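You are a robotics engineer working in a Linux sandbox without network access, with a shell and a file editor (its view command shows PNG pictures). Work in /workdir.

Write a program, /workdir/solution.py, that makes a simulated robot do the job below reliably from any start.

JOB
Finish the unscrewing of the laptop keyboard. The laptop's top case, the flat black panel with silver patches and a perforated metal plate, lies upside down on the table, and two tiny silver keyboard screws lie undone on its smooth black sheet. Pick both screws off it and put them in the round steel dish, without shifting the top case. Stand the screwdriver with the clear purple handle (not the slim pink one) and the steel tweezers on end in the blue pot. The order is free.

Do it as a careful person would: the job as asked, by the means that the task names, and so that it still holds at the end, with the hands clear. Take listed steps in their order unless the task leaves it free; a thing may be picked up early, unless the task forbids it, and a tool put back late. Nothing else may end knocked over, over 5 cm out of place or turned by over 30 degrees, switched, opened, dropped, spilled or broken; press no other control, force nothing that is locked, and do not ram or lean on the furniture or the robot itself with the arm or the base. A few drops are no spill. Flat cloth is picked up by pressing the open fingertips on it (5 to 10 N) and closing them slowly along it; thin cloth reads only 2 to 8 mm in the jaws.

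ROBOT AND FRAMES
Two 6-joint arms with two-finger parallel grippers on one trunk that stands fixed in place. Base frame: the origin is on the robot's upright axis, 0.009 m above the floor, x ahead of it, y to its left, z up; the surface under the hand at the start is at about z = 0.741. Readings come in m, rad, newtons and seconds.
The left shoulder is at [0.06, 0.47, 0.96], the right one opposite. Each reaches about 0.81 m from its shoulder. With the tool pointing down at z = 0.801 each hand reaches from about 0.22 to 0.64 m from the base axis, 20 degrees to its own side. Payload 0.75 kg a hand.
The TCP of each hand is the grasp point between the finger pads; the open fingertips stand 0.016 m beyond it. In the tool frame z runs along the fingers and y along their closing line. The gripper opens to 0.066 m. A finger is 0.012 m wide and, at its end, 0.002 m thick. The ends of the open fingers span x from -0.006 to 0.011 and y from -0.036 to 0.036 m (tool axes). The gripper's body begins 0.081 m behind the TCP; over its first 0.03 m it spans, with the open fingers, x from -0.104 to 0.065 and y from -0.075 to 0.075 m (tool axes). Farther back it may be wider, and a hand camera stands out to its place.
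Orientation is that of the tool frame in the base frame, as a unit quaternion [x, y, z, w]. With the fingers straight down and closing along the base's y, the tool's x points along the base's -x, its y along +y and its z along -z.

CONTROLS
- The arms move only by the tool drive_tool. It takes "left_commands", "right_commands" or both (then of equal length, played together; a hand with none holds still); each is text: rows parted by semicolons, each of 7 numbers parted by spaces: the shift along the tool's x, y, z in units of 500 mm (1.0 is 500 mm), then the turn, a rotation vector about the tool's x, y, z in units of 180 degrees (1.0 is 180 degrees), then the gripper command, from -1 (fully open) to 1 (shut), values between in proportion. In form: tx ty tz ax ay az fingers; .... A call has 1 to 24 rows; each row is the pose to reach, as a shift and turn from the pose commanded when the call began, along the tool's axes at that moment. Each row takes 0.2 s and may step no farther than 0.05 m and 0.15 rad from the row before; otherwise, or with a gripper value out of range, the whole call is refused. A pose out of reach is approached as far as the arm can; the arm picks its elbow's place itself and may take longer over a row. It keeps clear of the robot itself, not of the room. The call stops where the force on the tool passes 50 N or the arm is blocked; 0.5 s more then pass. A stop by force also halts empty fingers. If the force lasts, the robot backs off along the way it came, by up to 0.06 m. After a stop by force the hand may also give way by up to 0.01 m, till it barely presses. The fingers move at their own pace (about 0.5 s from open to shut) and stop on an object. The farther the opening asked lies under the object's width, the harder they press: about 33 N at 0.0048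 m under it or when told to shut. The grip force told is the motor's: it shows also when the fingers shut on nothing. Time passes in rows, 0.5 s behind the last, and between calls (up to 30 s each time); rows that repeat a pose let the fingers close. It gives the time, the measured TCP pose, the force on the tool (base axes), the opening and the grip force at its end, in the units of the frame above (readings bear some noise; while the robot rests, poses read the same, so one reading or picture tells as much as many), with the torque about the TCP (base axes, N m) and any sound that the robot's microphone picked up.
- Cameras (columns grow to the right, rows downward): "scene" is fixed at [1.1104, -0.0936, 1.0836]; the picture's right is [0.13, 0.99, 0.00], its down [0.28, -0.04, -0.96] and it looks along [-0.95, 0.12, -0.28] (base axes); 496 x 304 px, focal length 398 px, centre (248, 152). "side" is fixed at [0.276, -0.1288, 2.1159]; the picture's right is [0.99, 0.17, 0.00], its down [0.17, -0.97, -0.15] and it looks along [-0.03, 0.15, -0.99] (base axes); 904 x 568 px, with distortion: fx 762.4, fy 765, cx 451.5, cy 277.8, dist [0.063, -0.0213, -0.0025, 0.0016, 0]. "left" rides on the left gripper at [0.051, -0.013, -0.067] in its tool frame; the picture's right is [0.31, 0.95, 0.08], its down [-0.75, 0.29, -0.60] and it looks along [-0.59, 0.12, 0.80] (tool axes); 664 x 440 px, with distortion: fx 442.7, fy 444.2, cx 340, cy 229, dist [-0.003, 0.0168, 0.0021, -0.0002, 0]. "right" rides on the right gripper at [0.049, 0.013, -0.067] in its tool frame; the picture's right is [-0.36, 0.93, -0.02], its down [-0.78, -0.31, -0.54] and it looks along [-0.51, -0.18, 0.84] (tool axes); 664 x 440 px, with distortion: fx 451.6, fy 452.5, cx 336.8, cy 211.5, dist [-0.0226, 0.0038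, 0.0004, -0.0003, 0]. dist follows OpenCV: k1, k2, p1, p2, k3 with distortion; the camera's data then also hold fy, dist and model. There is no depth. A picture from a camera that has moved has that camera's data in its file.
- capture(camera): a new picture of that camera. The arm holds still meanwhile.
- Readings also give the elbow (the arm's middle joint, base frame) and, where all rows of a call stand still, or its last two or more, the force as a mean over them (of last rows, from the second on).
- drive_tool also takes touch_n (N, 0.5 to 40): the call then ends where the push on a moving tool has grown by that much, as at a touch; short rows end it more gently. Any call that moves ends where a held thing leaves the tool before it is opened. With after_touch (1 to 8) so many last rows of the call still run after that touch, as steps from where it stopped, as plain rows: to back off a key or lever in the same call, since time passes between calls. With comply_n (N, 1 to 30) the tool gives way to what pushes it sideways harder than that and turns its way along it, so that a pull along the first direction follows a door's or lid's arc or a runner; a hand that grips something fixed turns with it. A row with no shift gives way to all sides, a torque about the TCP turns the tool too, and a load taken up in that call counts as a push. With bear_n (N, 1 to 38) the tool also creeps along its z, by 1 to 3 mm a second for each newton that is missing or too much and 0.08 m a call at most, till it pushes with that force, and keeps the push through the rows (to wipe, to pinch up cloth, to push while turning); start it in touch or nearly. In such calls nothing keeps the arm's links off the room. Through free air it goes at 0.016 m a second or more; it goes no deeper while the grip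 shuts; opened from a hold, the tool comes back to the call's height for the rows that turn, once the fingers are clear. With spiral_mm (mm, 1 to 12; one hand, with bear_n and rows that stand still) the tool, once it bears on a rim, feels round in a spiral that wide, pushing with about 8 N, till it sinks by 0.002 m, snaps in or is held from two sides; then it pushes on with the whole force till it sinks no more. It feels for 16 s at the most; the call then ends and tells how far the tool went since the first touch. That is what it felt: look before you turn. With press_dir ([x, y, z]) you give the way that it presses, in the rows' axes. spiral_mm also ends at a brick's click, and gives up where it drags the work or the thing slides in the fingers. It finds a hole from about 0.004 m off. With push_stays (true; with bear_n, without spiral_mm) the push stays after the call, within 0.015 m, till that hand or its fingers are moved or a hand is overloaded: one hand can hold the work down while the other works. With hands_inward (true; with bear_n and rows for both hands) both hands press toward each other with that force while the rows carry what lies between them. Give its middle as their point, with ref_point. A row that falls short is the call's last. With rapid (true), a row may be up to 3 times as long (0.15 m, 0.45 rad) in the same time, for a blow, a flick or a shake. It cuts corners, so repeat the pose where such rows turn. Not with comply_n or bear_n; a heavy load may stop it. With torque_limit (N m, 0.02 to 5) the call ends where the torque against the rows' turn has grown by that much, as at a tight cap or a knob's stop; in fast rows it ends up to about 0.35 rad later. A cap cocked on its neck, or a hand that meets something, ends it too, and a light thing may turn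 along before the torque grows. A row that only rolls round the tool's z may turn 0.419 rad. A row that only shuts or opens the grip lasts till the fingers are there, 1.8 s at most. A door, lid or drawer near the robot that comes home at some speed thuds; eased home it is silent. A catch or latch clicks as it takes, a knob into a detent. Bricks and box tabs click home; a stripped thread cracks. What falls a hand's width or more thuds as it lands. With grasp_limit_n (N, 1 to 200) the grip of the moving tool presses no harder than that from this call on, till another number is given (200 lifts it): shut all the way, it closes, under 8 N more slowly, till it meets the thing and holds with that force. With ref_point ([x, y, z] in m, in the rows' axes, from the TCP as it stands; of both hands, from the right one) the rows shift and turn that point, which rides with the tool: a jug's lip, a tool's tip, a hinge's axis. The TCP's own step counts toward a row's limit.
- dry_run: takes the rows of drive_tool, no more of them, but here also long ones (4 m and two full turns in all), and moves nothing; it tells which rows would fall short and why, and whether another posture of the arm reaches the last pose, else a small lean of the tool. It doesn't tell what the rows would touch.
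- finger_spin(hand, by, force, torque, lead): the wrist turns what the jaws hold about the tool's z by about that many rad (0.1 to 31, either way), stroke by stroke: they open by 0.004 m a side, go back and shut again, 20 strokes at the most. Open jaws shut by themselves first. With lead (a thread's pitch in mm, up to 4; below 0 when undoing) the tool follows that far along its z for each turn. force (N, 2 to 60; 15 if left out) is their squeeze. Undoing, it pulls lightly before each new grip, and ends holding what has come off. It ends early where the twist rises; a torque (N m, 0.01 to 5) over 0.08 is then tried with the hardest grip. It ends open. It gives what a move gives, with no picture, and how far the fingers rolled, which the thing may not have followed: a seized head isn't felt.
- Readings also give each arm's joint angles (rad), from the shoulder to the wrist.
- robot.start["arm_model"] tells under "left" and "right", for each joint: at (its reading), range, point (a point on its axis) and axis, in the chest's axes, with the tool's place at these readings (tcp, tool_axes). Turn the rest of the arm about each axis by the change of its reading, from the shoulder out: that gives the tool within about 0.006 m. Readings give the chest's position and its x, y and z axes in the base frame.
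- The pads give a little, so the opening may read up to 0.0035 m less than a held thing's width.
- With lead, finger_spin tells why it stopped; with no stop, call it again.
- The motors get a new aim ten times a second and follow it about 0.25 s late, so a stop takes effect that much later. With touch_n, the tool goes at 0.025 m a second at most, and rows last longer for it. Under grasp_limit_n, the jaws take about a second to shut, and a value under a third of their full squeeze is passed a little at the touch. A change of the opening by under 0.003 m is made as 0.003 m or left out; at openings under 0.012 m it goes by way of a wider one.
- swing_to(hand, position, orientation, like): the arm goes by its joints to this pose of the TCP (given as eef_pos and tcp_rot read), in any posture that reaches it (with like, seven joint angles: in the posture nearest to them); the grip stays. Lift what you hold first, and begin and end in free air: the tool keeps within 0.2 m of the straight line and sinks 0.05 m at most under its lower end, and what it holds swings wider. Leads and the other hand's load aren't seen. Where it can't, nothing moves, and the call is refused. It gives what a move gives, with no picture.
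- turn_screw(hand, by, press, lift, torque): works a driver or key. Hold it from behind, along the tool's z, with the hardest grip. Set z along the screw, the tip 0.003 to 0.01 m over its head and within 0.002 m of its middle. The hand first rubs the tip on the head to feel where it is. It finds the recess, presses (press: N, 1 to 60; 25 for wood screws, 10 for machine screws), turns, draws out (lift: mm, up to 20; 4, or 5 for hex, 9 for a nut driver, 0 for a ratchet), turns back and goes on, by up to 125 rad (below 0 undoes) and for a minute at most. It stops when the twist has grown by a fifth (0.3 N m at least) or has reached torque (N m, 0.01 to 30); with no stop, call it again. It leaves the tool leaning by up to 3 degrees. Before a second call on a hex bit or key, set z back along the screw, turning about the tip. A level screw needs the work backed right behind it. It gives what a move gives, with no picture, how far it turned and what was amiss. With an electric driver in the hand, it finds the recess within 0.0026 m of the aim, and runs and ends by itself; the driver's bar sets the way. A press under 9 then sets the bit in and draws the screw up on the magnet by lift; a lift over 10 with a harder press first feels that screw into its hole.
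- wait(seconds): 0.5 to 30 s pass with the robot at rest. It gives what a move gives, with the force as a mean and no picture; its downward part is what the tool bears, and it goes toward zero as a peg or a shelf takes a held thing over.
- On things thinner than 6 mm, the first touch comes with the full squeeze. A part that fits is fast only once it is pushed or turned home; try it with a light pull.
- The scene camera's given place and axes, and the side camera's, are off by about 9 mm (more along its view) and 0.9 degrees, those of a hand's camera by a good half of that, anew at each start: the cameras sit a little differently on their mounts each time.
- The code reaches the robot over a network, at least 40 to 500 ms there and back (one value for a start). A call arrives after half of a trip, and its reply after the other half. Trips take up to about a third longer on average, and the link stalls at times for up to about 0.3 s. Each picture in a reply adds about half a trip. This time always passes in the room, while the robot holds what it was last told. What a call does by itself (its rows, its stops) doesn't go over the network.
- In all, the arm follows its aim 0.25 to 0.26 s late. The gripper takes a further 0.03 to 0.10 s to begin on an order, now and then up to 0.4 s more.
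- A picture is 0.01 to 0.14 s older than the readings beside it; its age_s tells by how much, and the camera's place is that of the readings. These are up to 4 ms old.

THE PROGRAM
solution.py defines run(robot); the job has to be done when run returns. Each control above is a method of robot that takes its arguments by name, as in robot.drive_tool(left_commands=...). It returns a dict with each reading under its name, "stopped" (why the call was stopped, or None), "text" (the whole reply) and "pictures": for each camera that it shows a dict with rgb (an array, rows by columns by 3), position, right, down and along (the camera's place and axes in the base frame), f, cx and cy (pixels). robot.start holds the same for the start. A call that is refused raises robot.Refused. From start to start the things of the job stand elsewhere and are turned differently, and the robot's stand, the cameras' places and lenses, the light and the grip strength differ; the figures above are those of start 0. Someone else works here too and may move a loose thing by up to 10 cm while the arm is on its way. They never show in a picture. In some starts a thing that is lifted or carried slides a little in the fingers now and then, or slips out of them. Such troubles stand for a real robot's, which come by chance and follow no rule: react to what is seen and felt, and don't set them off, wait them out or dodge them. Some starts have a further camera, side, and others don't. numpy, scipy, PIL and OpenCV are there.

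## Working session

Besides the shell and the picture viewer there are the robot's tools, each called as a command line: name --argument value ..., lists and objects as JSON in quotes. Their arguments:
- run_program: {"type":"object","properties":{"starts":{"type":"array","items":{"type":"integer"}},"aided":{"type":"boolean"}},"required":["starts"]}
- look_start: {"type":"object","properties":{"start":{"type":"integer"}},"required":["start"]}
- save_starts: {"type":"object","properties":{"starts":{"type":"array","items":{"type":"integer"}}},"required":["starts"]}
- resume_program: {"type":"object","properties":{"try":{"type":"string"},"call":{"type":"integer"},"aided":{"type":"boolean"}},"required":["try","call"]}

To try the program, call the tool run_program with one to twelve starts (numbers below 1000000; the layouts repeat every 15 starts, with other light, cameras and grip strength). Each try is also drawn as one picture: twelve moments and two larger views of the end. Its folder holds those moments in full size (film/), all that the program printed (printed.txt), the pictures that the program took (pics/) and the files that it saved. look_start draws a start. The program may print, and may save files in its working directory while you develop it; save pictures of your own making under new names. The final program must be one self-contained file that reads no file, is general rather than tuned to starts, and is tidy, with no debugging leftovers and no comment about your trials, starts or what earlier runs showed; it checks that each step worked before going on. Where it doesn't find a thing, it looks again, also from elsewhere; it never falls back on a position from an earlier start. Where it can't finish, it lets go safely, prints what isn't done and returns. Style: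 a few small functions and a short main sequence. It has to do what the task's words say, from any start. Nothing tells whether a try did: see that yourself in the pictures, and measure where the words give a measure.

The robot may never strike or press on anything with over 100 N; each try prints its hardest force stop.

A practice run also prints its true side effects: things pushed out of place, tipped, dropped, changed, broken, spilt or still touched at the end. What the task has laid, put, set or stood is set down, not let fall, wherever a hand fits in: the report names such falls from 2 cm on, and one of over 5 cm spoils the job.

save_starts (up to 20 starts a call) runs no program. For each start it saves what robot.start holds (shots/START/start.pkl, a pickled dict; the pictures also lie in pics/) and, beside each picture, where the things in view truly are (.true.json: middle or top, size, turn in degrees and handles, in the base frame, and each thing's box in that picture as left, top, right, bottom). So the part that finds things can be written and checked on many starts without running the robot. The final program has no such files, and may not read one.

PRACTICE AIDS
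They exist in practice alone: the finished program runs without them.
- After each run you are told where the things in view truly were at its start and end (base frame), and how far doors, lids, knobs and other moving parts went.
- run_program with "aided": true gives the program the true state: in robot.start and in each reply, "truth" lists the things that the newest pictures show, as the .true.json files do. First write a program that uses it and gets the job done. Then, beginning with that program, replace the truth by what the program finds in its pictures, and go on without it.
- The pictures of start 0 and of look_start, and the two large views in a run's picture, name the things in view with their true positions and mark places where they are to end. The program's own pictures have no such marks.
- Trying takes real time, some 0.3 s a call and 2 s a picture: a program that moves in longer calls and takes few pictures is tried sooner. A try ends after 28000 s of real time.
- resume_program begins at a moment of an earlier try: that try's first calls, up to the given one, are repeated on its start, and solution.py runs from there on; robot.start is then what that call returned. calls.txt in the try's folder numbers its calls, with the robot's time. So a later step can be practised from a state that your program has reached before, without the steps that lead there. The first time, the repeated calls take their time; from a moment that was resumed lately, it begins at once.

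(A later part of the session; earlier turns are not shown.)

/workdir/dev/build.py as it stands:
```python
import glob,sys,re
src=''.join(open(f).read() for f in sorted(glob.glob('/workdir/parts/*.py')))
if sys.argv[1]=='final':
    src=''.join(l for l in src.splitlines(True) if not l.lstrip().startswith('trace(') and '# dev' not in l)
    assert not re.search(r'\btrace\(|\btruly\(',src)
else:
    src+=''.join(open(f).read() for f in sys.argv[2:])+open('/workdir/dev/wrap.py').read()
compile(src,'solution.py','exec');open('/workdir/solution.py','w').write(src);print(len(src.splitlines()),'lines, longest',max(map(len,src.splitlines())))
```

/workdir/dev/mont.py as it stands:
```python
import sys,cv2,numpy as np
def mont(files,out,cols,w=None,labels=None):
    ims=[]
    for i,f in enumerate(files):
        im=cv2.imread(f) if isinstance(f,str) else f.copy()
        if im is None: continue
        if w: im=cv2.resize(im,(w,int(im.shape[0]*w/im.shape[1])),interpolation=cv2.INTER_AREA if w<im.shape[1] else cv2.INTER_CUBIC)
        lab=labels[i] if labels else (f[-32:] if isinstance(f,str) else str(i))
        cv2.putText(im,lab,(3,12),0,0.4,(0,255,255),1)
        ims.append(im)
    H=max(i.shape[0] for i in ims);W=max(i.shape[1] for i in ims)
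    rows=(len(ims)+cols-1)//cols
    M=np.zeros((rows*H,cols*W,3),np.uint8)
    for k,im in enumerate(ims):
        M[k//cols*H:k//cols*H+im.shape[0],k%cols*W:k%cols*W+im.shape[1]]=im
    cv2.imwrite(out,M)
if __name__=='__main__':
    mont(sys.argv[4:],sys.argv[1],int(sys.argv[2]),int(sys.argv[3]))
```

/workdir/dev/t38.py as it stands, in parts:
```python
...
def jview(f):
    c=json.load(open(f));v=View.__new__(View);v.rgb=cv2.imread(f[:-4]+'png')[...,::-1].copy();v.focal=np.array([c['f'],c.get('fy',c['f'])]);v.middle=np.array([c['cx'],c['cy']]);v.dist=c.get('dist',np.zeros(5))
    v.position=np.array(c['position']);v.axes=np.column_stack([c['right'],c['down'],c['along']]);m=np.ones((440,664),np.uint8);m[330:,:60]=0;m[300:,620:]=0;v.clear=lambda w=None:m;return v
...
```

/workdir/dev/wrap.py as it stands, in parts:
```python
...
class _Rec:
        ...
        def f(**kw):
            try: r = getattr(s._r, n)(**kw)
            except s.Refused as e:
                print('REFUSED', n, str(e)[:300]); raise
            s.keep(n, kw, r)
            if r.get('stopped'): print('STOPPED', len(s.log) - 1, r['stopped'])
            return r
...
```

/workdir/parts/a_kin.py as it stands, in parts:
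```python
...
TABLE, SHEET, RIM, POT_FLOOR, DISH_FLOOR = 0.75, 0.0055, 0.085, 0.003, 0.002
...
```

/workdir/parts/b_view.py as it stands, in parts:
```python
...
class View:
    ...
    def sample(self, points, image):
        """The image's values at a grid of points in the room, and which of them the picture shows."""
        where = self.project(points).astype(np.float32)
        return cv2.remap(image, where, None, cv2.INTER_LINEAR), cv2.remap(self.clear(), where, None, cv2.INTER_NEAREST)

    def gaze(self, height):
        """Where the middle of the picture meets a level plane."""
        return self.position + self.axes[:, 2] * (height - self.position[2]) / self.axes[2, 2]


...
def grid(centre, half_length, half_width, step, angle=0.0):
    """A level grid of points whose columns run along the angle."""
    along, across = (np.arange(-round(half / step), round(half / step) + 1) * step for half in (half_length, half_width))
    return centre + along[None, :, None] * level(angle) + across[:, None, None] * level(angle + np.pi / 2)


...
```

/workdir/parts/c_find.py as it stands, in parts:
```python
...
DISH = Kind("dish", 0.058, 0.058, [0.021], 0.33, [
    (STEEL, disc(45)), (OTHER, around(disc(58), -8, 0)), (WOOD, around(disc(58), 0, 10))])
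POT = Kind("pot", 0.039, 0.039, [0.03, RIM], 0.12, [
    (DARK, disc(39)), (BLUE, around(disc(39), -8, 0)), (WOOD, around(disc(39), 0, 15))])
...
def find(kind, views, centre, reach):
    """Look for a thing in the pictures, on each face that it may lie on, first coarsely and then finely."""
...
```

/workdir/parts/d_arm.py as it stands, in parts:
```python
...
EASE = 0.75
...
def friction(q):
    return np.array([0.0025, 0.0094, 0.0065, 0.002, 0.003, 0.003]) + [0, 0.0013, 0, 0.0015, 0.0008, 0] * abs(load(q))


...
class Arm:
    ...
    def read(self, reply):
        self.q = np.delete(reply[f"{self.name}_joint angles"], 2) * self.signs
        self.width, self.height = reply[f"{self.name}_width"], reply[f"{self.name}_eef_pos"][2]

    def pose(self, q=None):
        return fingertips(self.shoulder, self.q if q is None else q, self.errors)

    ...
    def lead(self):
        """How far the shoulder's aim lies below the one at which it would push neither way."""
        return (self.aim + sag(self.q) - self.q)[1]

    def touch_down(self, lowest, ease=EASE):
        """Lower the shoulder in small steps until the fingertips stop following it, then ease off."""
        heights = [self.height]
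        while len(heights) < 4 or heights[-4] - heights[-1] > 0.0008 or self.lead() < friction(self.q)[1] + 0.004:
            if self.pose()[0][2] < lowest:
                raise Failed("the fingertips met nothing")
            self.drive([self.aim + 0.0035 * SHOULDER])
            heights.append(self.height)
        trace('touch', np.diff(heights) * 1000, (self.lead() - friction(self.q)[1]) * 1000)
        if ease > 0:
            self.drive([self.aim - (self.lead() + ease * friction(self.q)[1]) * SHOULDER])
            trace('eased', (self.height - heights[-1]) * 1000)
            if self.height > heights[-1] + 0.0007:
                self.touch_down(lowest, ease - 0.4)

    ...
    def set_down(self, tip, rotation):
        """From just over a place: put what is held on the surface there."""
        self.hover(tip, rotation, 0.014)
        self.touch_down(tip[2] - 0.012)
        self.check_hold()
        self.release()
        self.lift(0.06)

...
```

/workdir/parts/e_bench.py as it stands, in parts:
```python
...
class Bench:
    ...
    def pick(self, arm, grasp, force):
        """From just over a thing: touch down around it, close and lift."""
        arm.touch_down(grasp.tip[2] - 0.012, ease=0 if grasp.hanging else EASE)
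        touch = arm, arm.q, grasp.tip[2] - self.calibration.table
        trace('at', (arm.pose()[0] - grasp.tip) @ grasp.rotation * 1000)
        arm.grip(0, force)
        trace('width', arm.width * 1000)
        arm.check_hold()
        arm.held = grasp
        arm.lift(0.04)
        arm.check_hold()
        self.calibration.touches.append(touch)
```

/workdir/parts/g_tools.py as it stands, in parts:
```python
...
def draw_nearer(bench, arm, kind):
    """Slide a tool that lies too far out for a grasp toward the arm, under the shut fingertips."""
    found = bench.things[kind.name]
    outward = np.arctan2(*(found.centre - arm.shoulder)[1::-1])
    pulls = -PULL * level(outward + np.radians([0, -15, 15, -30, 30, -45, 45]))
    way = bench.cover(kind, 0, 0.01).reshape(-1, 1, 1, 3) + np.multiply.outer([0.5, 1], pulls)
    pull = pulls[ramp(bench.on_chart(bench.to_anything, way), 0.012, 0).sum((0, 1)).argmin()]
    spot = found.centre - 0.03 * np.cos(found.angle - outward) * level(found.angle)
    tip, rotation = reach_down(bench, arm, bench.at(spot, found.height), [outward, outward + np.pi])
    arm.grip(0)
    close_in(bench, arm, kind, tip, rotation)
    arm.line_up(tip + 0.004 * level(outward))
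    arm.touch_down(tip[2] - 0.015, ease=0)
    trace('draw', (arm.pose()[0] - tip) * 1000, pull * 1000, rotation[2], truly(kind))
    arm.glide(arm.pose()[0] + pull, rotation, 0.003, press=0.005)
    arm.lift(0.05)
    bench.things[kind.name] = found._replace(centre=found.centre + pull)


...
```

resume_program --try "033_start165" --call 308

```text
start 165: the program ran to its end; ended at 419 s after 16 calls; force stops 0; side effects: driver purple is still touched; picture: runs/034_start165/film.png
truly, at the start (base frame, m): steel screw dish middle [0.303, 0.1, 0.752], turned -54.0 degrees; clear purple screwdriver middle [0.244, 0.242, 0.746], turned -50.0 degrees; blue tool pot middle [0.48, 0.105, 0.784], turned -110.0 degrees; steel tweezers middle [0.521, -0.175, 0.742], turned -3.0 degrees; touchpad ribbon fold middle [0.389, -0.127, 0.751], turned to -0.0 degrees (shut 0.0, open 80.0); old laptop keyboard middle [0.336, -0.203, 0.744], turned -84.0 degrees; keyboard ribbon end middle [0.43, -0.177, 0.762], turned to -0.0 degrees (shut 0.0, open 80.0); keyboard ribbon fold middle [0.415, -0.181, 0.757], turned to -1.6 degrees (shut 0.0, open 80.0); touchpad ribbon end middle [0.4, -0.108, 0.756], turned to -0.0 degrees (shut 0.0, open 80.0); keyboard ribbon root middle [0.405, -0.184, 0.752], turned to -1.8 degrees (shut 0.0, open 80.0); laptop top case middle [0.343, -0.201, 0.745], turned -84.0 degrees; touchpad ribbon root middle [0.402, -0.152, 0.749], turned to -0.5 degrees (shut 0.0, open 80.0); silver foil tape middle [0.371, -0.22, 0.747], turned to -0.0 degrees (shut 0.0, open 150.0); tweezer leaf middle [0.516, -0.175, 0.746], turned to -0.0 degrees (shut 0.0, open 3.0); right laptop speaker middle [0.579, 0.163, 0.748], turned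 -91.0 degrees; left laptop speaker middle [0.588, 0.283, 0.748], turned -91.0 degrees
truly, at the end (base frame, m): steel screw dish middle [0.303, 0.1, 0.752], turned -54.0 degrees; clear purple screwdriver middle [0.243, 0.241, 0.746], turned -50.0 degrees; blue tool pot middle [0.48, 0.105, 0.784], turned -110.0 degrees; tweezer leaf middle [0.489, 0.11, 0.798], turned to -0.0 degrees (shut 0.0, open 3.0); left laptop speaker middle [0.588, 0.283, 0.748], turned -91.0 degrees; right laptop speaker middle [0.579, 0.163, 0.748], turned -91.0 degrees; memory module middle [0.627, 0.263, 0.748], turned -91.0 degrees; touchpad ribbon fold middle [0.39, -0.126, 0.751], turned to -0.5 degrees (shut 0.0, open 80.0); hard drive middle [0.644, 0.137, 0.747], turned -91.0 degrees; opened laptop middle [0.667, 0.222, 0.748], turned -91.0 degrees
truly, parts that move: touchpad ribbon fold turns from 0 (shut) to 80 (open) degrees: -0 at the start, -0.5 to -0 on the way, -0.5 at the end; keyboard ribbon end turns from 0 (shut) to 80 (open) degrees: -0 at the start, -0.3 to -0 on the way, -0.3 at the end; keyboard ribbon fold turns from 0 (shut) to 80 (open) degrees: -1.6 at the start, -2.4 to -1.6 on the way, -2.4 at the end; touchpad ribbon end turns from 0 (shut) to 80 (open) degrees: -0 at the start, -0.1 to -0 on the way, -0.1 at the end; keyboard ribbon root turns from 0 (shut) to 80 (open) degrees: -1.8 at the start, -2.6 to -1.8 on the way, -2.6 at the end; touchpad ribbon root turns from 0 (shut) to 80 (open) degrees: -0.5 at the start, -1 to -0.5 on the way, -1 at the end; silver foil tape turns from 0 (shut) to 150 (open) degrees: -0 at the start, -0 to -0 on the way, -0 at the end; tweezer leaf turns from 0 (shut) to 3 (open) degrees: -0 at the start, -0 to 0.6 on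 the way, -0 at the end
```

```bash
cd /workdir && python3 dev/build.py final && grep -v '^ *$' runs/034_start165/printed.txt | cut -c1-200; cd dev; python3 - <<'EOF'
from ds import *
F=sorted(glob.glob('/workdir/runs/034_start165/pics/*.png'));print(F)
mont([cv2.resize(cv2.imread(f),(800,500)) for f in F[-2:]],'/workdir/v/m.png',2,labels=[f.split('/')[-1] for f in F[-2:]])
EOF
```

```text
1082 lines, longest 137
t: 407.2
left_eef_pos: [0.233, 0.2727, 0.7754]
left_tcp_rot: [0.873, -0.446, -0.099, 0.17]
left_ft_force: [-0.6, 0.2, 3.4]
left_mean force: [-0.31, 0.11, 3.46]
left_ft_torque: [-0.05, -0.11, 0.12]
left_width: 0.0
left_gripper_force: 6.7
left_joint angles: [0.579, 0.311, 0.0, 2.363, 0.565, 0.717, 2.299]
left_elbow: [0.1841, 0.389, 1.227]
right_eef_pos: [0.3492, -0.4694, 1.1449]
right_tcp_rot: [0.002, 0.998, 0.001, 0.0
0 [228.8714 267.9423 760.1915] [ -579.   311.  2363.  -565.   717. -2299.] trunk gap 26.4 [-0.6, 0.2, 3.4]
1 [228.8714 267.9423 760.1915] [ -579.   311.  2363.  -565.   717. -2299.] trunk gap 26.4 [-0.3, 0.1, 6.0]
2 [226.8814 268.8272 758.6931] [ -579.   318.  2363.  -565.   721. -2300.] trunk gap 25.8 [-4.2, 2.4, 4.2]
3 [226.8844 268.8294 758.6915] [ -579.   318.  2363.  -565.   721. -2302.] trunk gap 25.8 [-0.3, 0.8, 6.3]
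4 [226.378  269.1604 757.9431] [ -579.   321.  2363.  -565.   721. -2302.] trunk gap 25.4 [-0.2, 0.5, 6.4]
5 [226.8356 268.9909 757.2507] [ -579.   323.  2363.  -567.   717. -2299.] trunk gap 24.5 [0.3, -0.4, 7.1]
6 [224.8295 269.8829 755.7782] [ -579.   330.  2363.  -567.   721. -2299.] trunk gap 23.9 [-5.3, 3.2, 4.2]
7 [224.4872 270.1067 755.2837] [ -579.   332.  2363.  -567.   721. -2299.] trunk gap 23.5 [-3.0, 2.4, 6.4]
8 [223.9693 270.4411 754.5451] [ -579.   335.  2363.  -567.   721. -2297.] trunk gap 23.0 [-1.3, 1.7, 6.1]
9 [223.5743 271.9216 752.9404] [ -579.   340.  2363.  -560.   719. -2307.] trunk gap 22.3 [-5.7, 4.5, 4.1]
10 [223.2302 272.1507 752.4486] [ -579.   342.  2363.  -560.   719. -2309.] trunk gap 22.0 [-3.2, 3.3, 5.9]
11 [221.5678 272.447  751.0148] [ -579.   349.  2363.  -564.   721. -2302.] trunk gap 21.0 [-6.2, 3.1, 4.9]
12 [221.5297 271.7527 751.1796] [ -579.   349.  2363.  -569.   721. -2297.] trunk gap 20.8 [-1.8, 1.8, 11.1]
13 [221.5213 271.4794 751.2427] [ -579.   349.  2363.  -571.   721. -2299.] trunk gap 20.9 [-0.4, 2.5, 10.8]
419/16 real time 9.15 cpu 0.59
['/workdir/runs/034_start165/pics/363_scene.png', '/workdir/runs/034_start165/pics/364_left.png']
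```

View /workdir/v/m.png

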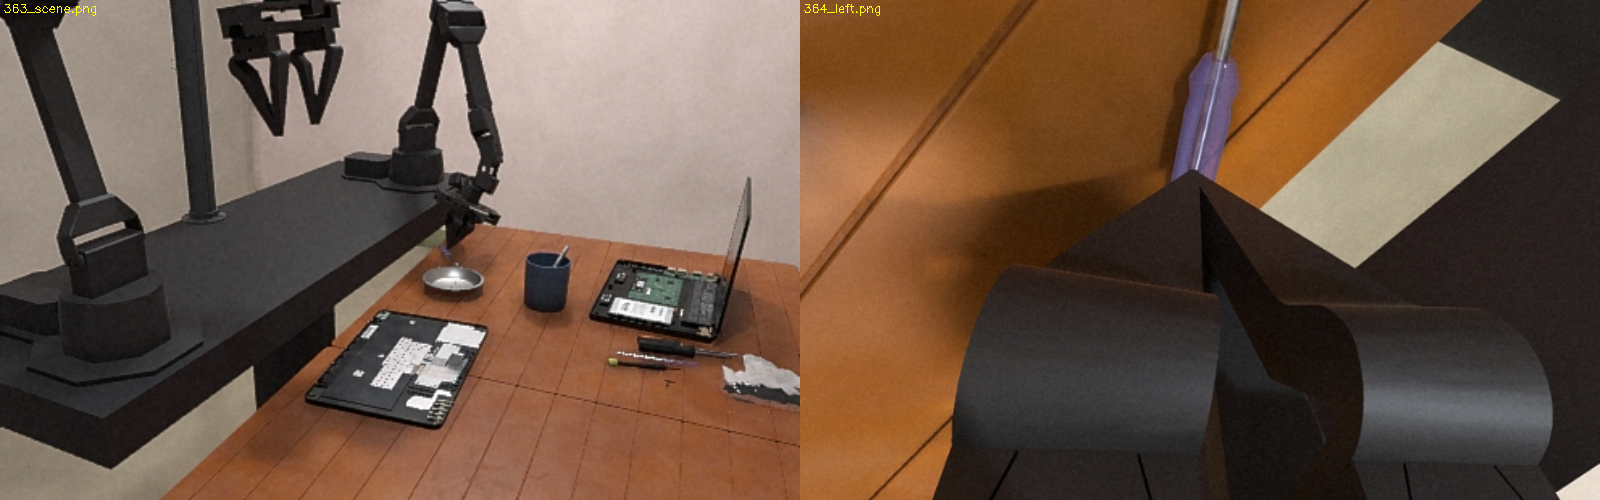

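```bash
cd /workdir && cat runs/02[1239]_*/printed.txt | grep -E '^[0-9]+/[0-9]+ at ' | sed 's/.*\[//; s/\]//' | awk '{print $3}' | sort -n | awk '{a[NR]=$1} END{print NR, "touch depth vs expected, mm:", a[1], a[2], a[3], a[int(NR*.05)], a[int(NR/2)], a[int(NR*.95)], a[NR]}'
cp -r parts parts_v2 && python3 - <<'EOF'
def sub(f,a,b):
    s=open(f).read();assert s.count(a)==1,(f,a,s.count(a));open(f,'w').write(s.replace(a,b))
f='parts/d_arm.py'
sub(f,'''    def touch_down(self, lowest, ease=EASE):
''','''    def pushing(self, surface):
        """Whether the shoulder pushes harder than it may stick; well over the surface's height only a firm push counts."""
        return self.lead() > friction(self.q)[1] + np.interp(self.pose()[0][2] - surface, [0.006, 0.012], [0.004, 0.016])

    def touch_down(self, surface, ease=EASE):
''')
sub(f,"or self.lead() < friction(self.q)[1] + 0.004:","or not self.pushing(surface):")
sub(f,"if self.pose()[0][2] < lowest:","if self.pose()[0][2] < surface - 0.012:")
sub(f,"self.touch_down(lowest, ease - 0.4)","self.touch_down(surface, ease - 0.4)")
sub(f,"self.touch_down(tip[2] - 0.012)","self.touch_down(tip[2])")
sub('parts/e_bench.py',"arm.touch_down(grasp.tip[2] - 0.012,","arm.touch_down(grasp.tip[2],")
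sub('parts/g_tools.py',"arm.touch_down(tip[2] - 0.015, ease=0)","arm.touch_down(tip[2] - 0.003, ease=0)")
EOF
python3 dev/build.py final && cp solution.py final_v3.py && diff final_v2.py final_v3.py
```

```text
137 touch depth vs expected, mm: -2.68 -2.48 -2.48 -1.89 0.05 1.99 3.3
1086 lines, longest 137
570c570,574
<     def touch_down(self, lowest, ease=EASE):
---
>     def pushing(self, surface):
>         """Whether the shoulder pushes harder than it may stick; well over the surface's height only a firm push counts."""
>         return self.lead() > friction(self.q)[1] + np.interp(self.pose()[0][2] - surface, [0.006, 0.012], [0.004, 0.016])
> 
>     def touch_down(self, surface, ease=EASE):
573,574c577,578
<         while len(heights) < 4 or heights[-4] - heights[-1] > 0.0008 or self.lead() < friction(self.q)[1] + 0.004:
<             if self.pose()[0][2] < lowest:
---
>         while len(heights) < 4 or heights[-4] - heights[-1] > 0.0008 or not self.pushing(surface):
>             if self.pose()[0][2] < surface - 0.012:
581c585
<                 self.touch_down(lowest, ease - 0.4)
---
>                 self.touch_down(surface, ease - 0.4)
591c595
<         self.touch_down(tip[2] - 0.012)
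---
>         self.touch_down(tip[2])
774c778
<         arm.touch_down(grasp.tip[2] - 0.012, ease=0 if grasp.hanging else EASE)
---
>         arm.touch_down(grasp.tip[2], ease=0 if grasp.hanging else EASE)
958c962
<     arm.touch_down(tip[2] - 0.015, ease=0)
---
>     arm.touch_down(tip[2] - 0.003, ease=0)
```

run_program --starts '[180,181,182,183,184,185,186,187]'

```text
start 180: the program ran to its end; ended at 514 s after 343 calls; force stops 0; side effects: none; picture: runs/035_start180/film.png
truly, at the start (base frame, m): steel screw dish middle [0.303, 0.1, 0.752], turned -54.0 degrees; keyboard screw middle [0.274, -0.179, 0.748], turned 78.0 degrees; clear purple screwdriver middle [0.244, 0.242, 0.746], turned -50.0 degrees; blue tool pot middle [0.48, 0.105, 0.784], turned -110.0 degrees; steel tweezers middle [0.521, -0.175, 0.742], turned -3.0 degrees; touchpad ribbon fold middle [0.389, -0.127, 0.751], turned to -0.0 degrees (shut 0.0, open 80.0); touchpad ribbon end middle [0.4, -0.107, 0.756], turned to -0.0 degrees (shut 0.0, open 80.0); keyboard ribbon end middle [0.43, -0.177, 0.762], turned to -0.0 degrees (shut 0.0, open 80.0); keyboard ribbon fold middle [0.416, -0.181, 0.757], turned to -1.6 degrees (shut 0.0, open 80.0); keyboard ribbon root middle [0.405, -0.184, 0.752], turned to -1.8 degrees (shut 0.0, open 80.0); touchpad ribbon root middle [0.402, -0.152, 0.749], turned to -0.5 degrees (shut 0.0, open 80.0); old laptop keyboard middle [0.337, -0.203, 0.744], turned -83.0 degrees; laptop top case middle [0.343, -0.201, 0.745], turned -83.0 degrees; silver foil tape middle [0.371, -0.22, 0.747], turned to -0.0 degrees (shut 0.0, open 150.0); tweezer leaf middle [0.516, -0.174, 0.746], turned to -0.0 degrees (shut 0.0, open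 3.0); right laptop speaker middle [0.579, 0.163, 0.748], turned -91.0 degrees
truly, at the end (base frame, m): steel screw dish middle [0.303, 0.1, 0.752], turned -54.0 degrees; clear purple screwdriver middle [0.484, 0.098, 0.798], turned 121.0 degrees; blue tool pot middle [0.48, 0.105, 0.784], turned -110.0 degrees; steel tweezers middle [0.487, 0.108, 0.795], turned -125.0 degrees
truly, parts that move: touchpad ribbon fold turns from 0 (shut) to 80 (open) degrees: -0 at the start, -0.4 to -0 on the way, -0.4 at the end; touchpad ribbon end turns from 0 (shut) to 80 (open) degrees: -0 at the start, -0.1 to -0 on the way, -0.1 at the end; keyboard ribbon end turns from 0 (shut) to 80 (open) degrees: -0 at the start, -0.2 to -0 on the way, -0.2 at the end; keyboard ribbon fold turns from 0 (shut) to 80 (open) degrees: -1.6 at the start, -2.2 to -1.6 on the way, -2.2 at the end; keyboard ribbon root turns from 0 (shut) to 80 (open) degrees: -1.8 at the start, -2.3 to -1.8 on the way, -2.3 at the end; touchpad ribbon root turns from 0 (shut) to 80 (open) degrees: -0.5 at the start, -0.9 to -0.5 on the way, -0.9 at the end; silver foil tape turns from 0 (shut) to 150 (open) degrees: -0 at the start, -0 to -0 on the way, -0 at the end; tweezer leaf turns from 0 (shut) to 3 (open) degrees: -0 at the start, -0 to 0.1 on the way, -0 at the end
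Done.

start 181: the program ran to its end; ended at 481 s after 327 calls; force stops 0; side effects: none; picture: runs/035_start181/film.png
truly, at the start (base frame, m): keyboard screw middle [0.288, -0.095, 0.754], turned -69.0 degrees; steel screw dish middle [0.272, 0.087, 0.759], turned 16.0 degrees; keyboard screw middle [0.28, -0.16, 0.754], turned 64.0 degrees; clear purple screwdriver middle [0.416, 0.321, 0.752], turned -18.0 degrees; blue tool pot middle [0.465, 0.079, 0.79], turned 78.0 degrees; steel tweezers middle [0.617, -0.159, 0.748], turned 14.0 degrees; old laptop keyboard middle [0.342, -0.19, 0.75], turned -90.0 degrees; touchpad ribbon fold middle [0.403, -0.12, 0.758], turned to -0.0 degrees (shut 0.0, open 80.0); touchpad ribbon end middle [0.416, -0.103, 0.762], turned to -0.0 degrees (shut 0.0, open 80.0); laptop top case middle [0.349, -0.189, 0.751], turned -90.0 degrees; touchpad ribbon root middle [0.413, -0.147, 0.755], turned to -0.5 degrees (shut 0.0, open 80.0); keyboard ribbon fold middle [0.423, -0.178, 0.763], turned to -1.6 degrees (shut 0.0, open 80.0); keyboard ribbon root middle [0.412, -0.179, 0.759], turned to -1.8 degrees (shut 0.0, open 80.0); silver foil tape middle [0.374, -0.211, 0.753], turned to -0.0 degrees (shut 0.0, open 150.0); keyboard ribbon end middle [0.438, -0.175, 0.769], turned to -0.0 degrees (shut 0.0, open 80.0); right laptop speaker middle [0.57, 0.239, 0.754], turned -121.0 degrees
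truly, at the end (base frame, m): steel screw dish middle [0.272, 0.087, 0.759], turned 16.0 degrees; clear purple screwdriver middle [0.47, 0.072, 0.805], turned 148.0 degrees; blue tool pot middle [0.465, 0.079, 0.79], turned 78.0 degrees; steel tweezers middle [0.474, 0.079, 0.801], turned -141.0 degrees
truly, parts that move: touchpad ribbon fold turns from 0 (shut) to 80 (open) degrees: -0 at the start, -0.4 to -0 on the way, -0.4 at the end; touchpad ribbon end turns from 0 (shut) to 80 (open) degrees: -0 at the start, -0.1 to -0 on the way, -0.1 at the end; touchpad ribbon root turns from 0 (shut) to 80 (open) degrees: -0.5 at the start, -0.9 to -0.5 on the way, -0.9 at the end; keyboard ribbon fold turns from 0 (shut) to 80 (open) degrees: -1.6 at the start, -2.2 to -1.6 on the way, -2.2 at the end; keyboard ribbon root turns from 0 (shut) to 80 (open) degrees: -1.8 at the start, -2.4 to -1.8 on the way, -2.4 at the end; silver foil tape turns from 0 (shut) to 150 (open) degrees: -0 at the start, -0 to -0 on the way, -0 at the end; keyboard ribbon end turns from 0 (shut) to 80 (open) degrees: -0 at the start, -0.2 to -0 on the way, -0.2 at the end; laptop screen lid turns from 0 (shut) to 130 (open) degrees: 94.2 at the start, 94.2 to 94.2 on the way, 94.2 at the end
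Done.

start 182: the program ran to its end; ended at 641 s after 415 calls; force stops 0; side effects: none; picture: runs/035_start182/film.png
truly, at the start (base frame, m): steel screw dish middle [0.364, 0.03, 0.755], turned -113.0 degrees; clear purple screwdriver middle [0.387, 0.295, 0.749], turned 56.0 degrees; blue tool pot middle [0.428, 0.16, 0.786], turned 129.0 degrees; steel tweezers middle [0.523, -0.022, 0.744], turned -5.0 degrees; old laptop keyboard middle [0.329, -0.218, 0.747], turned -93.0 degrees; touchpad ribbon fold middle [0.394, -0.152, 0.754], turned to -0.0 degrees (shut 0.0, open 80.0); touchpad ribbon end middle [0.408, -0.135, 0.759], turned to -0.0 degrees (shut 0.0, open 80.0); laptop top case middle [0.336, -0.218, 0.748], turned -93.0 degrees; touchpad ribbon root middle [0.402, -0.179, 0.752], turned to -0.5 degrees (shut 0.0, open 80.0); keyboard ribbon fold middle [0.411, -0.211, 0.76], turned to -1.6 degrees (shut 0.0, open 80.0); keyboard ribbon root middle [0.4, -0.212, 0.755], turned to -1.8 degrees (shut 0.0, open 80.0); silver foil tape middle [0.361, -0.241, 0.75], turned to -0.0 degrees (shut 0.0, open 150.0); keyboard ribbon end middle [0.426, -0.209, 0.765], turned to -0.0 degrees (shut 0.0, open 80.0); tweezer leaf middle [0.518, -0.022, 0.749], turned to -0.0 degrees (shut 0.0, open 3.0)
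truly, at the end (base frame, m): steel screw dish middle [0.365, 0.025, 0.755], turned -113.0 degrees; clear purple screwdriver middle [0.433, 0.149, 0.801], turned 149.0 degrees; blue tool pot middle [0.43, 0.159, 0.786], turned 129.0 degrees; steel tweezers middle [0.438, 0.162, 0.797], turned -109.0 degrees
truly, parts that move: touchpad ribbon fold turns from 0 (shut) to 80 (open) degrees: -0 at the start, -0.4 to -0 on the way, -0.4 at the end; touchpad ribbon end turns from 0 (shut) to 80 (open) degrees: -0 at the start, -0.1 to -0 on the way, -0.1 at the end; touchpad ribbon root turns from 0 (shut) to 80 (open) degrees: -0.5 at the start, -1 to -0.5 on the way, -1 at the end; keyboard ribbon fold turns from 0 (shut) to 80 (open) degrees: -1.6 at the start, -2.3 to -1.6 on the way, -2.3 at the end; keyboard ribbon root turns from 0 (shut) to 80 (open) degrees: -1.8 at the start, -2.4 to -1.8 on the way, -2.4 at the end; silver foil tape turns from 0 (shut) to 150 (open) degrees: -0 at the start, -0 to -0 on the way, -0 at the end; keyboard ribbon end turns from 0 (shut) to 80 (open) degrees: -0 at the start, -0.2 to -0 on the way, -0.2 at the end; tweezer leaf turns from 0 (shut) to 3 (open) degrees: -0 at the start, -0 to -0 on the way, -0 at the end
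tweezers into the pot: the tool has been moved
tweezers into the pot: the place is out of reach
tweezers into the pot: stopped in row 7 (right hand): the held thing left the tool; the commanded pose is now the measured one
Done.

start 183: the program ran to its end; ended at 403 s after 315 calls; force stops 0; side effects: none; picture: runs/035_start183/film.png
truly, at the start (base frame, m): steel screw dish middle [0.26, -0.882, 0.771], turned -68.0 degrees; clear purple screwdriver middle [0.393, -0.708, 0.765], turned 106.0 degrees; blue tool pot middle [0.426, -0.911, 0.802], turned 160.0 degrees; steel tweezers middle [0.196, -1.054, 0.76], turned -41.0 degrees; old laptop keyboard middle [0.007, -0.803, 0.763], turned -174.0 degrees; touchpad ribbon fold middle [0.082, -0.856, 0.77], turned to -0.0 degrees (shut 0.0, open 80.0); touchpad ribbon end middle [0.101, -0.867, 0.775], turned to -0.0 degrees (shut 0.0, open 80.0); laptop top case middle [0.009, -0.809, 0.764], turned -174.0 degrees; keyboard ribbon fold middle [0.027, -0.882, 0.776], turned to -1.6 degrees (shut 0.0, open 80.0); keyboard ribbon end middle [0.031, -0.896, 0.781], turned to -0.0 degrees (shut 0.0, open 80.0); touchpad ribbon root middle [0.057, -0.868, 0.768], turned to -0.5 degrees (shut 0.0, open 80.0); keyboard ribbon root middle [0.025, -0.871, 0.771], turned to -1.8 degrees (shut 0.0, open 80.0); silver foil tape middle [-0.011, -0.837, 0.766], turned to -0.0 degrees (shut 0.0, open 150.0)
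truly, at the end (base frame, m): steel screw dish middle [0.26, -0.882, 0.771], turned -68.0 degrees; clear purple screwdriver middle [0.434, -0.916, 0.817], turned 113.0 degrees; blue tool pot middle [0.426, -0.911, 0.802], turned 160.0 degrees; steel tweezers middle [0.424, -0.919, 0.813], turned 118.0 degrees
truly, parts that move: touchpad ribbon fold turns from 0 (shut) to 80 (open) degrees: -0 at the start, -0.2 to -0 on the way, -0.2 at the end; touchpad ribbon end turns from 0 (shut) to 80 (open) degrees: -0 at the start, -0 to -0 on the way, -0 at the end; keyboard ribbon fold turns from 0 (shut) to 80 (open) degrees: -1.6 at the start, -2 to -1.6 on the way, -2 at the end; keyboard ribbon end turns from 0 (shut) to 80 (open) degrees: -0 at the start, -0.1 to -0 on the way, -0.1 at the end; touchpad ribbon root turns from 0 (shut) to 80 (open) degrees: -0.5 at the start, -0.7 to -0.5 on the way, -0.7 at the end; keyboard ribbon root turns from 0 (shut) to 80 (open) degrees: -1.8 at the start, -2.2 to -1.8 on the way, -2.2 at the end; silver foil tape turns from 0 (shut) to 150 (open) degrees: -0 at the start, -0 to -0 on the way, -0 at the end; tweezer leaf turns from 0 (shut) to 3 (open) degrees: -0 at the start, -0 to 0.5 on the way, -0 at the end
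Done.

start 184: the program ran to its end; ended at 487 s after 335 calls; force stops 0; side effects: none; picture: runs/035_start184/film.png
truly, at the start (base frame, m): steel screw dish middle [0.266, 0.066, 0.766], turned 175.0 degrees; clear purple screwdriver middle [0.374, 0.363, 0.76], turned 61.0 degrees; blue tool pot middle [0.48, 0.212, 0.797], turned -105.0 degrees; steel tweezers middle [0.523, -0.124, 0.755], turned 26.0 degrees; old laptop keyboard middle [0.316, -0.167, 0.758], turned -89.0 degrees; touchpad ribbon fold middle [0.376, -0.097, 0.765], turned to -0.0 degrees (shut 0.0, open 80.0); touchpad ribbon end middle [0.389, -0.079, 0.77], turned to -0.0 degrees (shut 0.0, open 80.0); laptop top case middle [0.323, -0.166, 0.759], turned -89.0 degrees; keyboard ribbon fold middle [0.397, -0.154, 0.771], turned to -1.6 degrees (shut 0.0, open 80.0); keyboard ribbon end middle [0.412, -0.151, 0.776], turned to -0.0 degrees (shut 0.0, open 80.0); keyboard ribbon root middle [0.387, -0.156, 0.766], turned to -1.8 degrees (shut 0.0, open 80.0); touchpad ribbon root middle [0.387, -0.123, 0.763], turned to -0.5 degrees (shut 0.0, open 80.0); silver foil tape middle [0.349, -0.188, 0.761], turned to -0.0 degrees (shut 0.0, open 150.0); tweezer leaf middle [0.518, -0.126, 0.76], turned to -0.0 degrees (shut 0.0, open 3.0)
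truly, at the end (base frame, m): steel screw dish middle [0.266, 0.066, 0.766], turned 175.0 degrees; clear purple screwdriver middle [0.479, 0.224, 0.813], turned -38.0 degrees; blue tool pot middle [0.48, 0.212, 0.797], turned -105.0 degrees; steel tweezers middle [0.475, 0.207, 0.811], turned 57.0 degrees; tweezer leaf middle [0.472, 0.201, 0.812], turned to -0.0 degrees (shut 0.0, open 3.0)
truly, parts that move: touchpad ribbon fold turns from 0 (shut) to 80 (open) degrees: -0 at the start, -0.4 to -0 on the way, -0.4 at the end; touchpad ribbon end turns from 0 (shut) to 80 (open) degrees: -0 at the start, -0.1 to -0 on the way, -0.1 at the end; keyboard ribbon fold turns from 0 (shut) to 80 (open) degrees: -1.6 at the start, -2.2 to -1.6 on the way, -2.2 at the end; keyboard ribbon end turns from 0 (shut) to 80 (open) degrees: -0 at the start, -0.2 to -0 on the way, -0.2 at the end; keyboard ribbon root turns from 0 (shut) to 80 (open) degrees: -1.8 at the start, -2.4 to -1.8 on the way, -2.4 at the end; touchpad ribbon root turns from 0 (shut) to 80 (open) degrees: -0.5 at the start, -1 to -0.5 on the way, -1 at the end; silver foil tape turns from 0 (shut) to 150 (open) degrees: -0 at the start, -0 to -0 on the way, -0 at the end; tweezer leaf turns from 0 (shut) to 3 (open) degrees: -0 at the start, -0 to 0.1 on the way, -0 at the end
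Done.

start 185: the program ran to its end; ended at 454 s after 317 calls; force stops 0; side effects: none; picture: runs/035_start185/film.png
truly, at the start (base frame, m): steel screw dish middle [0.269, 0.144, 0.756], turned 170.0 degrees; clear purple screwdriver middle [0.287, 0.361, 0.75], turned 59.0 degrees; blue tool pot middle [0.466, 0.137, 0.787], turned 172.0 degrees; steel tweezers middle [0.536, 0.001, 0.745], turned 25.0 degrees; touchpad ribbon end middle [0.409, -0.024, 0.76], turned to -0.0 degrees (shut 0.0, open 80.0); touchpad ribbon fold middle [0.397, -0.043, 0.755], turned to -0.0 degrees (shut 0.0, open 80.0); keyboard ribbon end middle [0.437, -0.095, 0.766], turned to -0.0 degrees (shut 0.0, open 80.0); keyboard ribbon fold middle [0.422, -0.098, 0.761], turned to -1.6 degrees (shut 0.0, open 80.0); touchpad ribbon root middle [0.41, -0.069, 0.753], turned to -0.5 degrees (shut 0.0, open 80.0); keyboard ribbon root middle [0.412, -0.101, 0.756], turned to -1.8 degrees (shut 0.0, open 80.0); laptop top case middle [0.35, -0.116, 0.749], turned -85.0 degrees; old laptop keyboard middle [0.343, -0.117, 0.748], turned -85.0 degrees; silver foil tape middle [0.377, -0.136, 0.751], turned to -0.0 degrees (shut 0.0, open 150.0); tweezer leaf middle [0.531, -0.001, 0.75], turned to -0.0 degrees (shut 0.0, open 3.0); right laptop speaker middle [0.554, 0.283, 0.751], turned -97.0 degrees; hard drive middle [0.615, 0.25, 0.751], turned -97.0 degrees
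truly, at the end (base frame, m): keyboard screw middle [0.268, 0.148, 0.75], turned 76.0 degrees; steel screw dish middle [0.27, 0.135, 0.756], turned 170.0 degrees; keyboard screw middle [0.27, 0.127, 0.75], turned -75.0 degrees; clear purple screwdriver middle [0.47, 0.128, 0.802], turned 150.0 degrees; blue tool pot middle [0.466, 0.137, 0.787], turned 172.0 degrees; steel tweezers middle [0.472, 0.14, 0.798], turned -129.0 degrees
truly, parts that move: touchpad ribbon end turns from 0 (shut) to 80 (open) degrees: -0 at the start, -0 to -0 on the way, -0 at the end; touchpad ribbon fold turns from 0 (shut) to 80 (open) degrees: -0 at the start, -0.3 to -0 on the way, -0.3 at the end; keyboard ribbon end turns from 0 (shut) to 80 (open) degrees: -0 at the start, -0.2 to -0 on the way, -0.2 at the end; keyboard ribbon fold turns from 0 (shut) to 80 (open) degrees: -1.6 at the start, -2 to -1.6 on the way, -2 at the end; touchpad ribbon root turns from 0 (shut) to 80 (open) degrees: -0.5 at the start, -0.8 to -0.5 on the way, -0.8 at the end; keyboard ribbon root turns from 0 (shut) to 80 (open) degrees: -1.8 at the start, -2.2 to -1.8 on the way, -2.2 at the end; silver foil tape turns from 0 (shut) to 150 (open) degrees: -0 at the start, -0 to -0 on the way, -0 at the end; tweezer leaf turns from 0 (shut) to 3 (open) degrees: -0 at the start, -0 to 0.1 on the way, -0 at the end
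Done.

start 186: the program ran to its end; ended at 458 s after 305 calls; force stops 0; side effects: none; picture: runs/035_start186/film.png
truly, at the start (base frame, m): steel screw dish middle [0.469, -0.595, 0.769], turned -99.0 degrees; clear purple screwdriver middle [0.726, -0.579, 0.763], turned -21.0 degrees; blue tool pot middle [0.511, -0.768, 0.801], turned 94.0 degrees; steel tweezers middle [0.356, -0.941, 0.759], turned -108.0 degrees
truly, at the end (base frame, m): steel screw dish middle [0.468, -0.595, 0.769], turned -99.0 degrees; clear purple screwdriver middle [0.508, -0.756, 0.816], turned -30.0 degrees; blue tool pot middle [0.511, -0.767, 0.801], turned 94.0 degrees; steel tweezers middle [0.516, -0.771, 0.811], turned 140.0 degrees
truly, parts that move: touchpad ribbon fold turns from 0 (shut) to 80 (open) degrees: -0 at the start, -0.4 to -0 on the way, -0.4 at the end; touchpad ribbon root turns from 0 (shut) to 80 (open) degrees: -0.5 at the start, -0.9 to -0.5 on the way, -0.9 at the end; keyboard ribbon root turns from 0 (shut) to 80 (open) degrees: -1.8 at the start, -2.3 to -1.8 on the way, -2.3 at the end; keyboard ribbon fold turns from 0 (shut) to 80 (open) degrees: -1.6 at the start, -2.2 to -1.6 on the way, -2.2 at the end; keyboard ribbon end turns from 0 (shut) to 80 (open) degrees: -0 at the start, -0.2 to -0 on the way, -0.2 at the end; silver foil tape turns from 0 (shut) to 150 (open) degrees: -0 at the start, -0 to -0 on the way, -0 at the end; tweezer leaf turns from 0 (shut) to 3 (open) degrees: -0 at the start, -0 to 0.4 on the way, -0 at the end; touchpad ribbon end turns from 0 (shut) to 80 (open) degrees: -0 at the start, -0.1 to -0 on the way, -0.1 at the end
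Done.

start 187: the program ran to its end; ended at 554 s after 345 calls; force stops 0; side effects: none; picture: runs/035_start187/film.png
truly, at the start (base frame, m): keyboard screw middle [0.275, -0.04, 0.748], turned 128.0 degrees; steel screw dish middle [0.266, 0.159, 0.753], turned -142.0 degrees; clear purple screwdriver middle [0.321, 0.322, 0.747], turned -30.0 degrees; blue tool pot middle [0.453, 0.175, 0.784], turned -37.0 degrees; steel tweezers middle [0.548, 0.019, 0.742], turned 77.0 degrees; old laptop keyboard middle [0.336, -0.129, 0.745], turned -87.0 degrees; touchpad ribbon fold middle [0.392, -0.056, 0.752], turned to -0.0 degrees (shut 0.0, open 80.0); touchpad ribbon end middle [0.404, -0.038, 0.756], turned to -0.0 degrees (shut 0.0, open 80.0); laptop top case middle [0.343, -0.128, 0.746], turned -87.0 degrees; touchpad ribbon root middle [0.404, -0.082, 0.75], turned to -0.5 degrees (shut 0.0, open 80.0); keyboard ribbon fold middle [0.416, -0.112, 0.758], turned to -1.6 degrees (shut 0.0, open 80.0); keyboard ribbon root middle [0.405, -0.115, 0.753], turned to -1.8 degrees (shut 0.0, open 80.0); keyboard ribbon end middle [0.43, -0.109, 0.763], turned to -0.0 degrees (shut 0.0, open 80.0); silver foil tape middle [0.369, -0.148, 0.748], turned to -0.0 degrees (shut 0.0, open 150.0); right laptop speaker middle [0.535, 0.326, 0.748], turned -127.0 degrees; hard drive middle [0.572, 0.267, 0.748], turned -127.0 degrees
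truly, at the end (base frame, m): steel screw dish middle [0.268, 0.151, 0.753], turned -142.0 degrees; clear purple screwdriver middle [0.461, 0.173, 0.799], turned 145.0 degrees; blue tool pot middle [0.453, 0.175, 0.784], turned -37.0 degrees; steel tweezers middle [0.457, 0.164, 0.795], turned 52.0 degrees
truly, parts that move: touchpad ribbon fold turns from 0 (shut) to 80 (open) degrees: -0 at the start, -0.4 to -0 on the way, -0.4 at the end; touchpad ribbon end turns from 0 (shut) to 80 (open) degrees: -0 at the start, -0.1 to -0 on the way, -0.1 at the end; touchpad ribbon root turns from 0 (shut) to 80 (open) degrees: -0.5 at the start, -0.9 to -0.5 on the way, -0.9 at the end; keyboard ribbon fold turns from 0 (shut) to 80 (open) degrees: -1.6 at the start, -2.1 to -1.6 on the way, -2.1 at the end; keyboard ribbon root turns from 0 (shut) to 80 (open) degrees: -1.8 at the start, -2.3 to -1.8 on the way, -2.3 at the end; keyboard ribbon end turns from 0 (shut) to 80 (open) degrees: -0 at the start, -0.2 to -0 on the way, -0.2 at the end; silver foil tape turns from 0 (shut) to 150 (open) degrees: -0 at the start, -0 to -0 on the way, -0 at the end; laptop screen lid turns from 0 (shut) to 130 (open) degrees: 94.2 at the start, 94.2 to 94.2 on the way, 94.2 at the end
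screwdriver into the pot: the tool has been moved
Done.
```

```bash
cd /workdir/dev; cat > t49.py <<'EOF'
"""last pot picture and the dish picture after the last screw was laid"""
from ds import *
import json
exec(open('t38.py').read().split('A=[]')[0].split('import json')[1])
A=[];B=[];la=[];lb=[]
for d in sorted(glob.glob('/workdir/runs/%s*'%sys.argv[1])):
    P=sorted(glob.glob(d+'/pics/*.json'),key=lambda f:int(os.path.basename(f).split('_')[0]));S=['scene' in p for p in P]
    i=max(k for k in range(5,len(P)-1) if S[k] and not S[k-1] and not S[k+1])
    for k,f,o,l in ((POT,P[-1],A,la),(DISH,P[i+1],B,lb)):
        v=jview(f);r=find(k,[v],v.gaze(.75),.1)
        o.append(v.sample(grid(r.centre+Z*(RIM if k is POT else .004),*[.1 if k is POT else .05]*2,.001 if k is POT else .0005),v.rgb)[0][::-1,:,::-1]);l.append(d.split('start')[-1]+' '+os.path.basename(f)[:-5])
mont(A+B,'/workdir/v/m.png',len(A),labels=la+lb)
EOF
python3 t49.py 035; python3 - <<'EOF'
from ds import *
F=[p for p in sorted(glob.glob('/workdir/runs/035_start182/pics/*t.png'))][-17:-5]+[p for p in sorted(glob.glob('/workdir/runs/035_start187/pics/*t.png'))][-8:]
mont([cv2.resize(cv2.imread(f),None,fx=.55,fy=.55,interpolation=cv2.INTER_AREA) for f in F],'/workdir/v/m2.png',4,labels=[f.split('start')[1] for f in F])
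EOF
```

```text
(no output)
```

View /workdir/v/m.png

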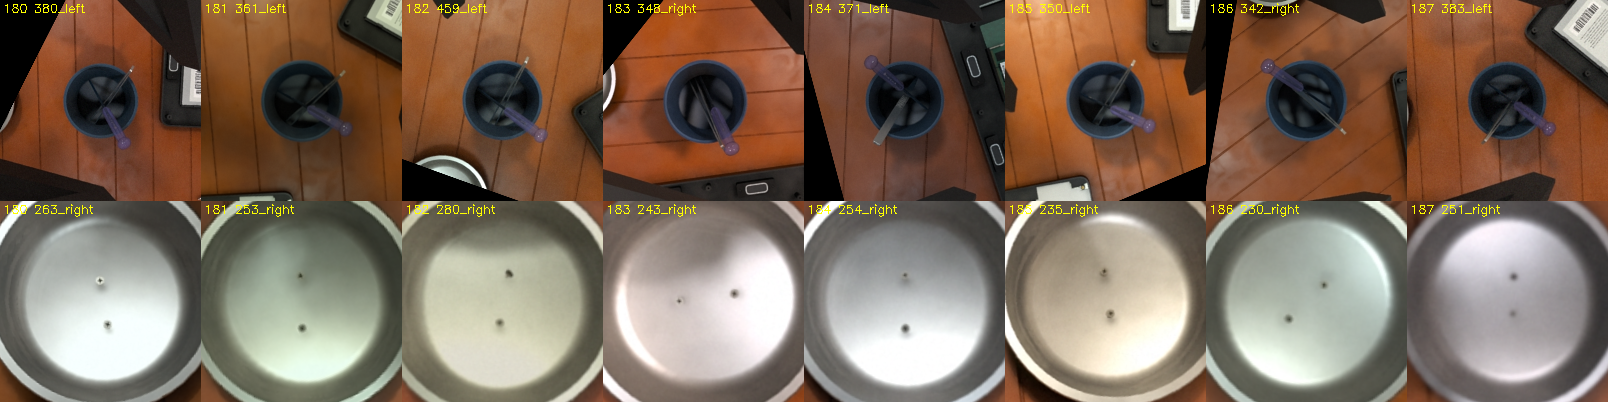

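View /workdir/v/m2.png

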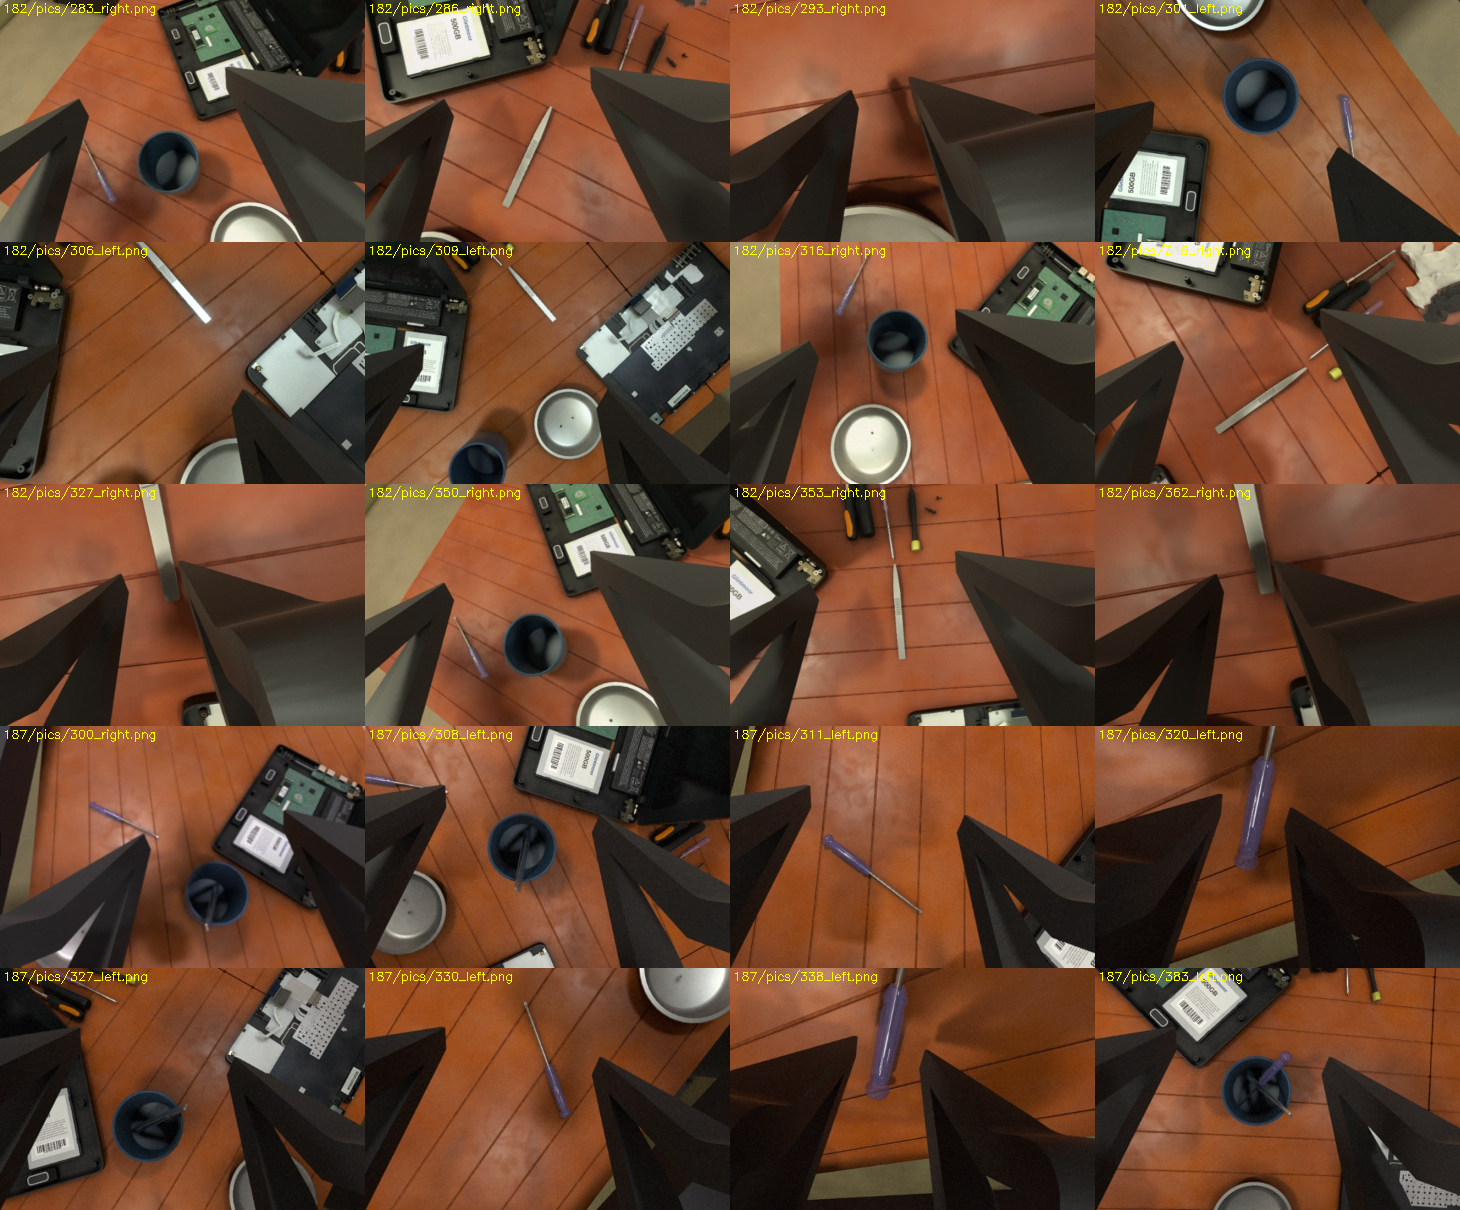

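```bash
cd /workdir && cmp solution.py final_v3.py && echo "solution.py is final_v3"
```

```text
solution.py is final_v3
```

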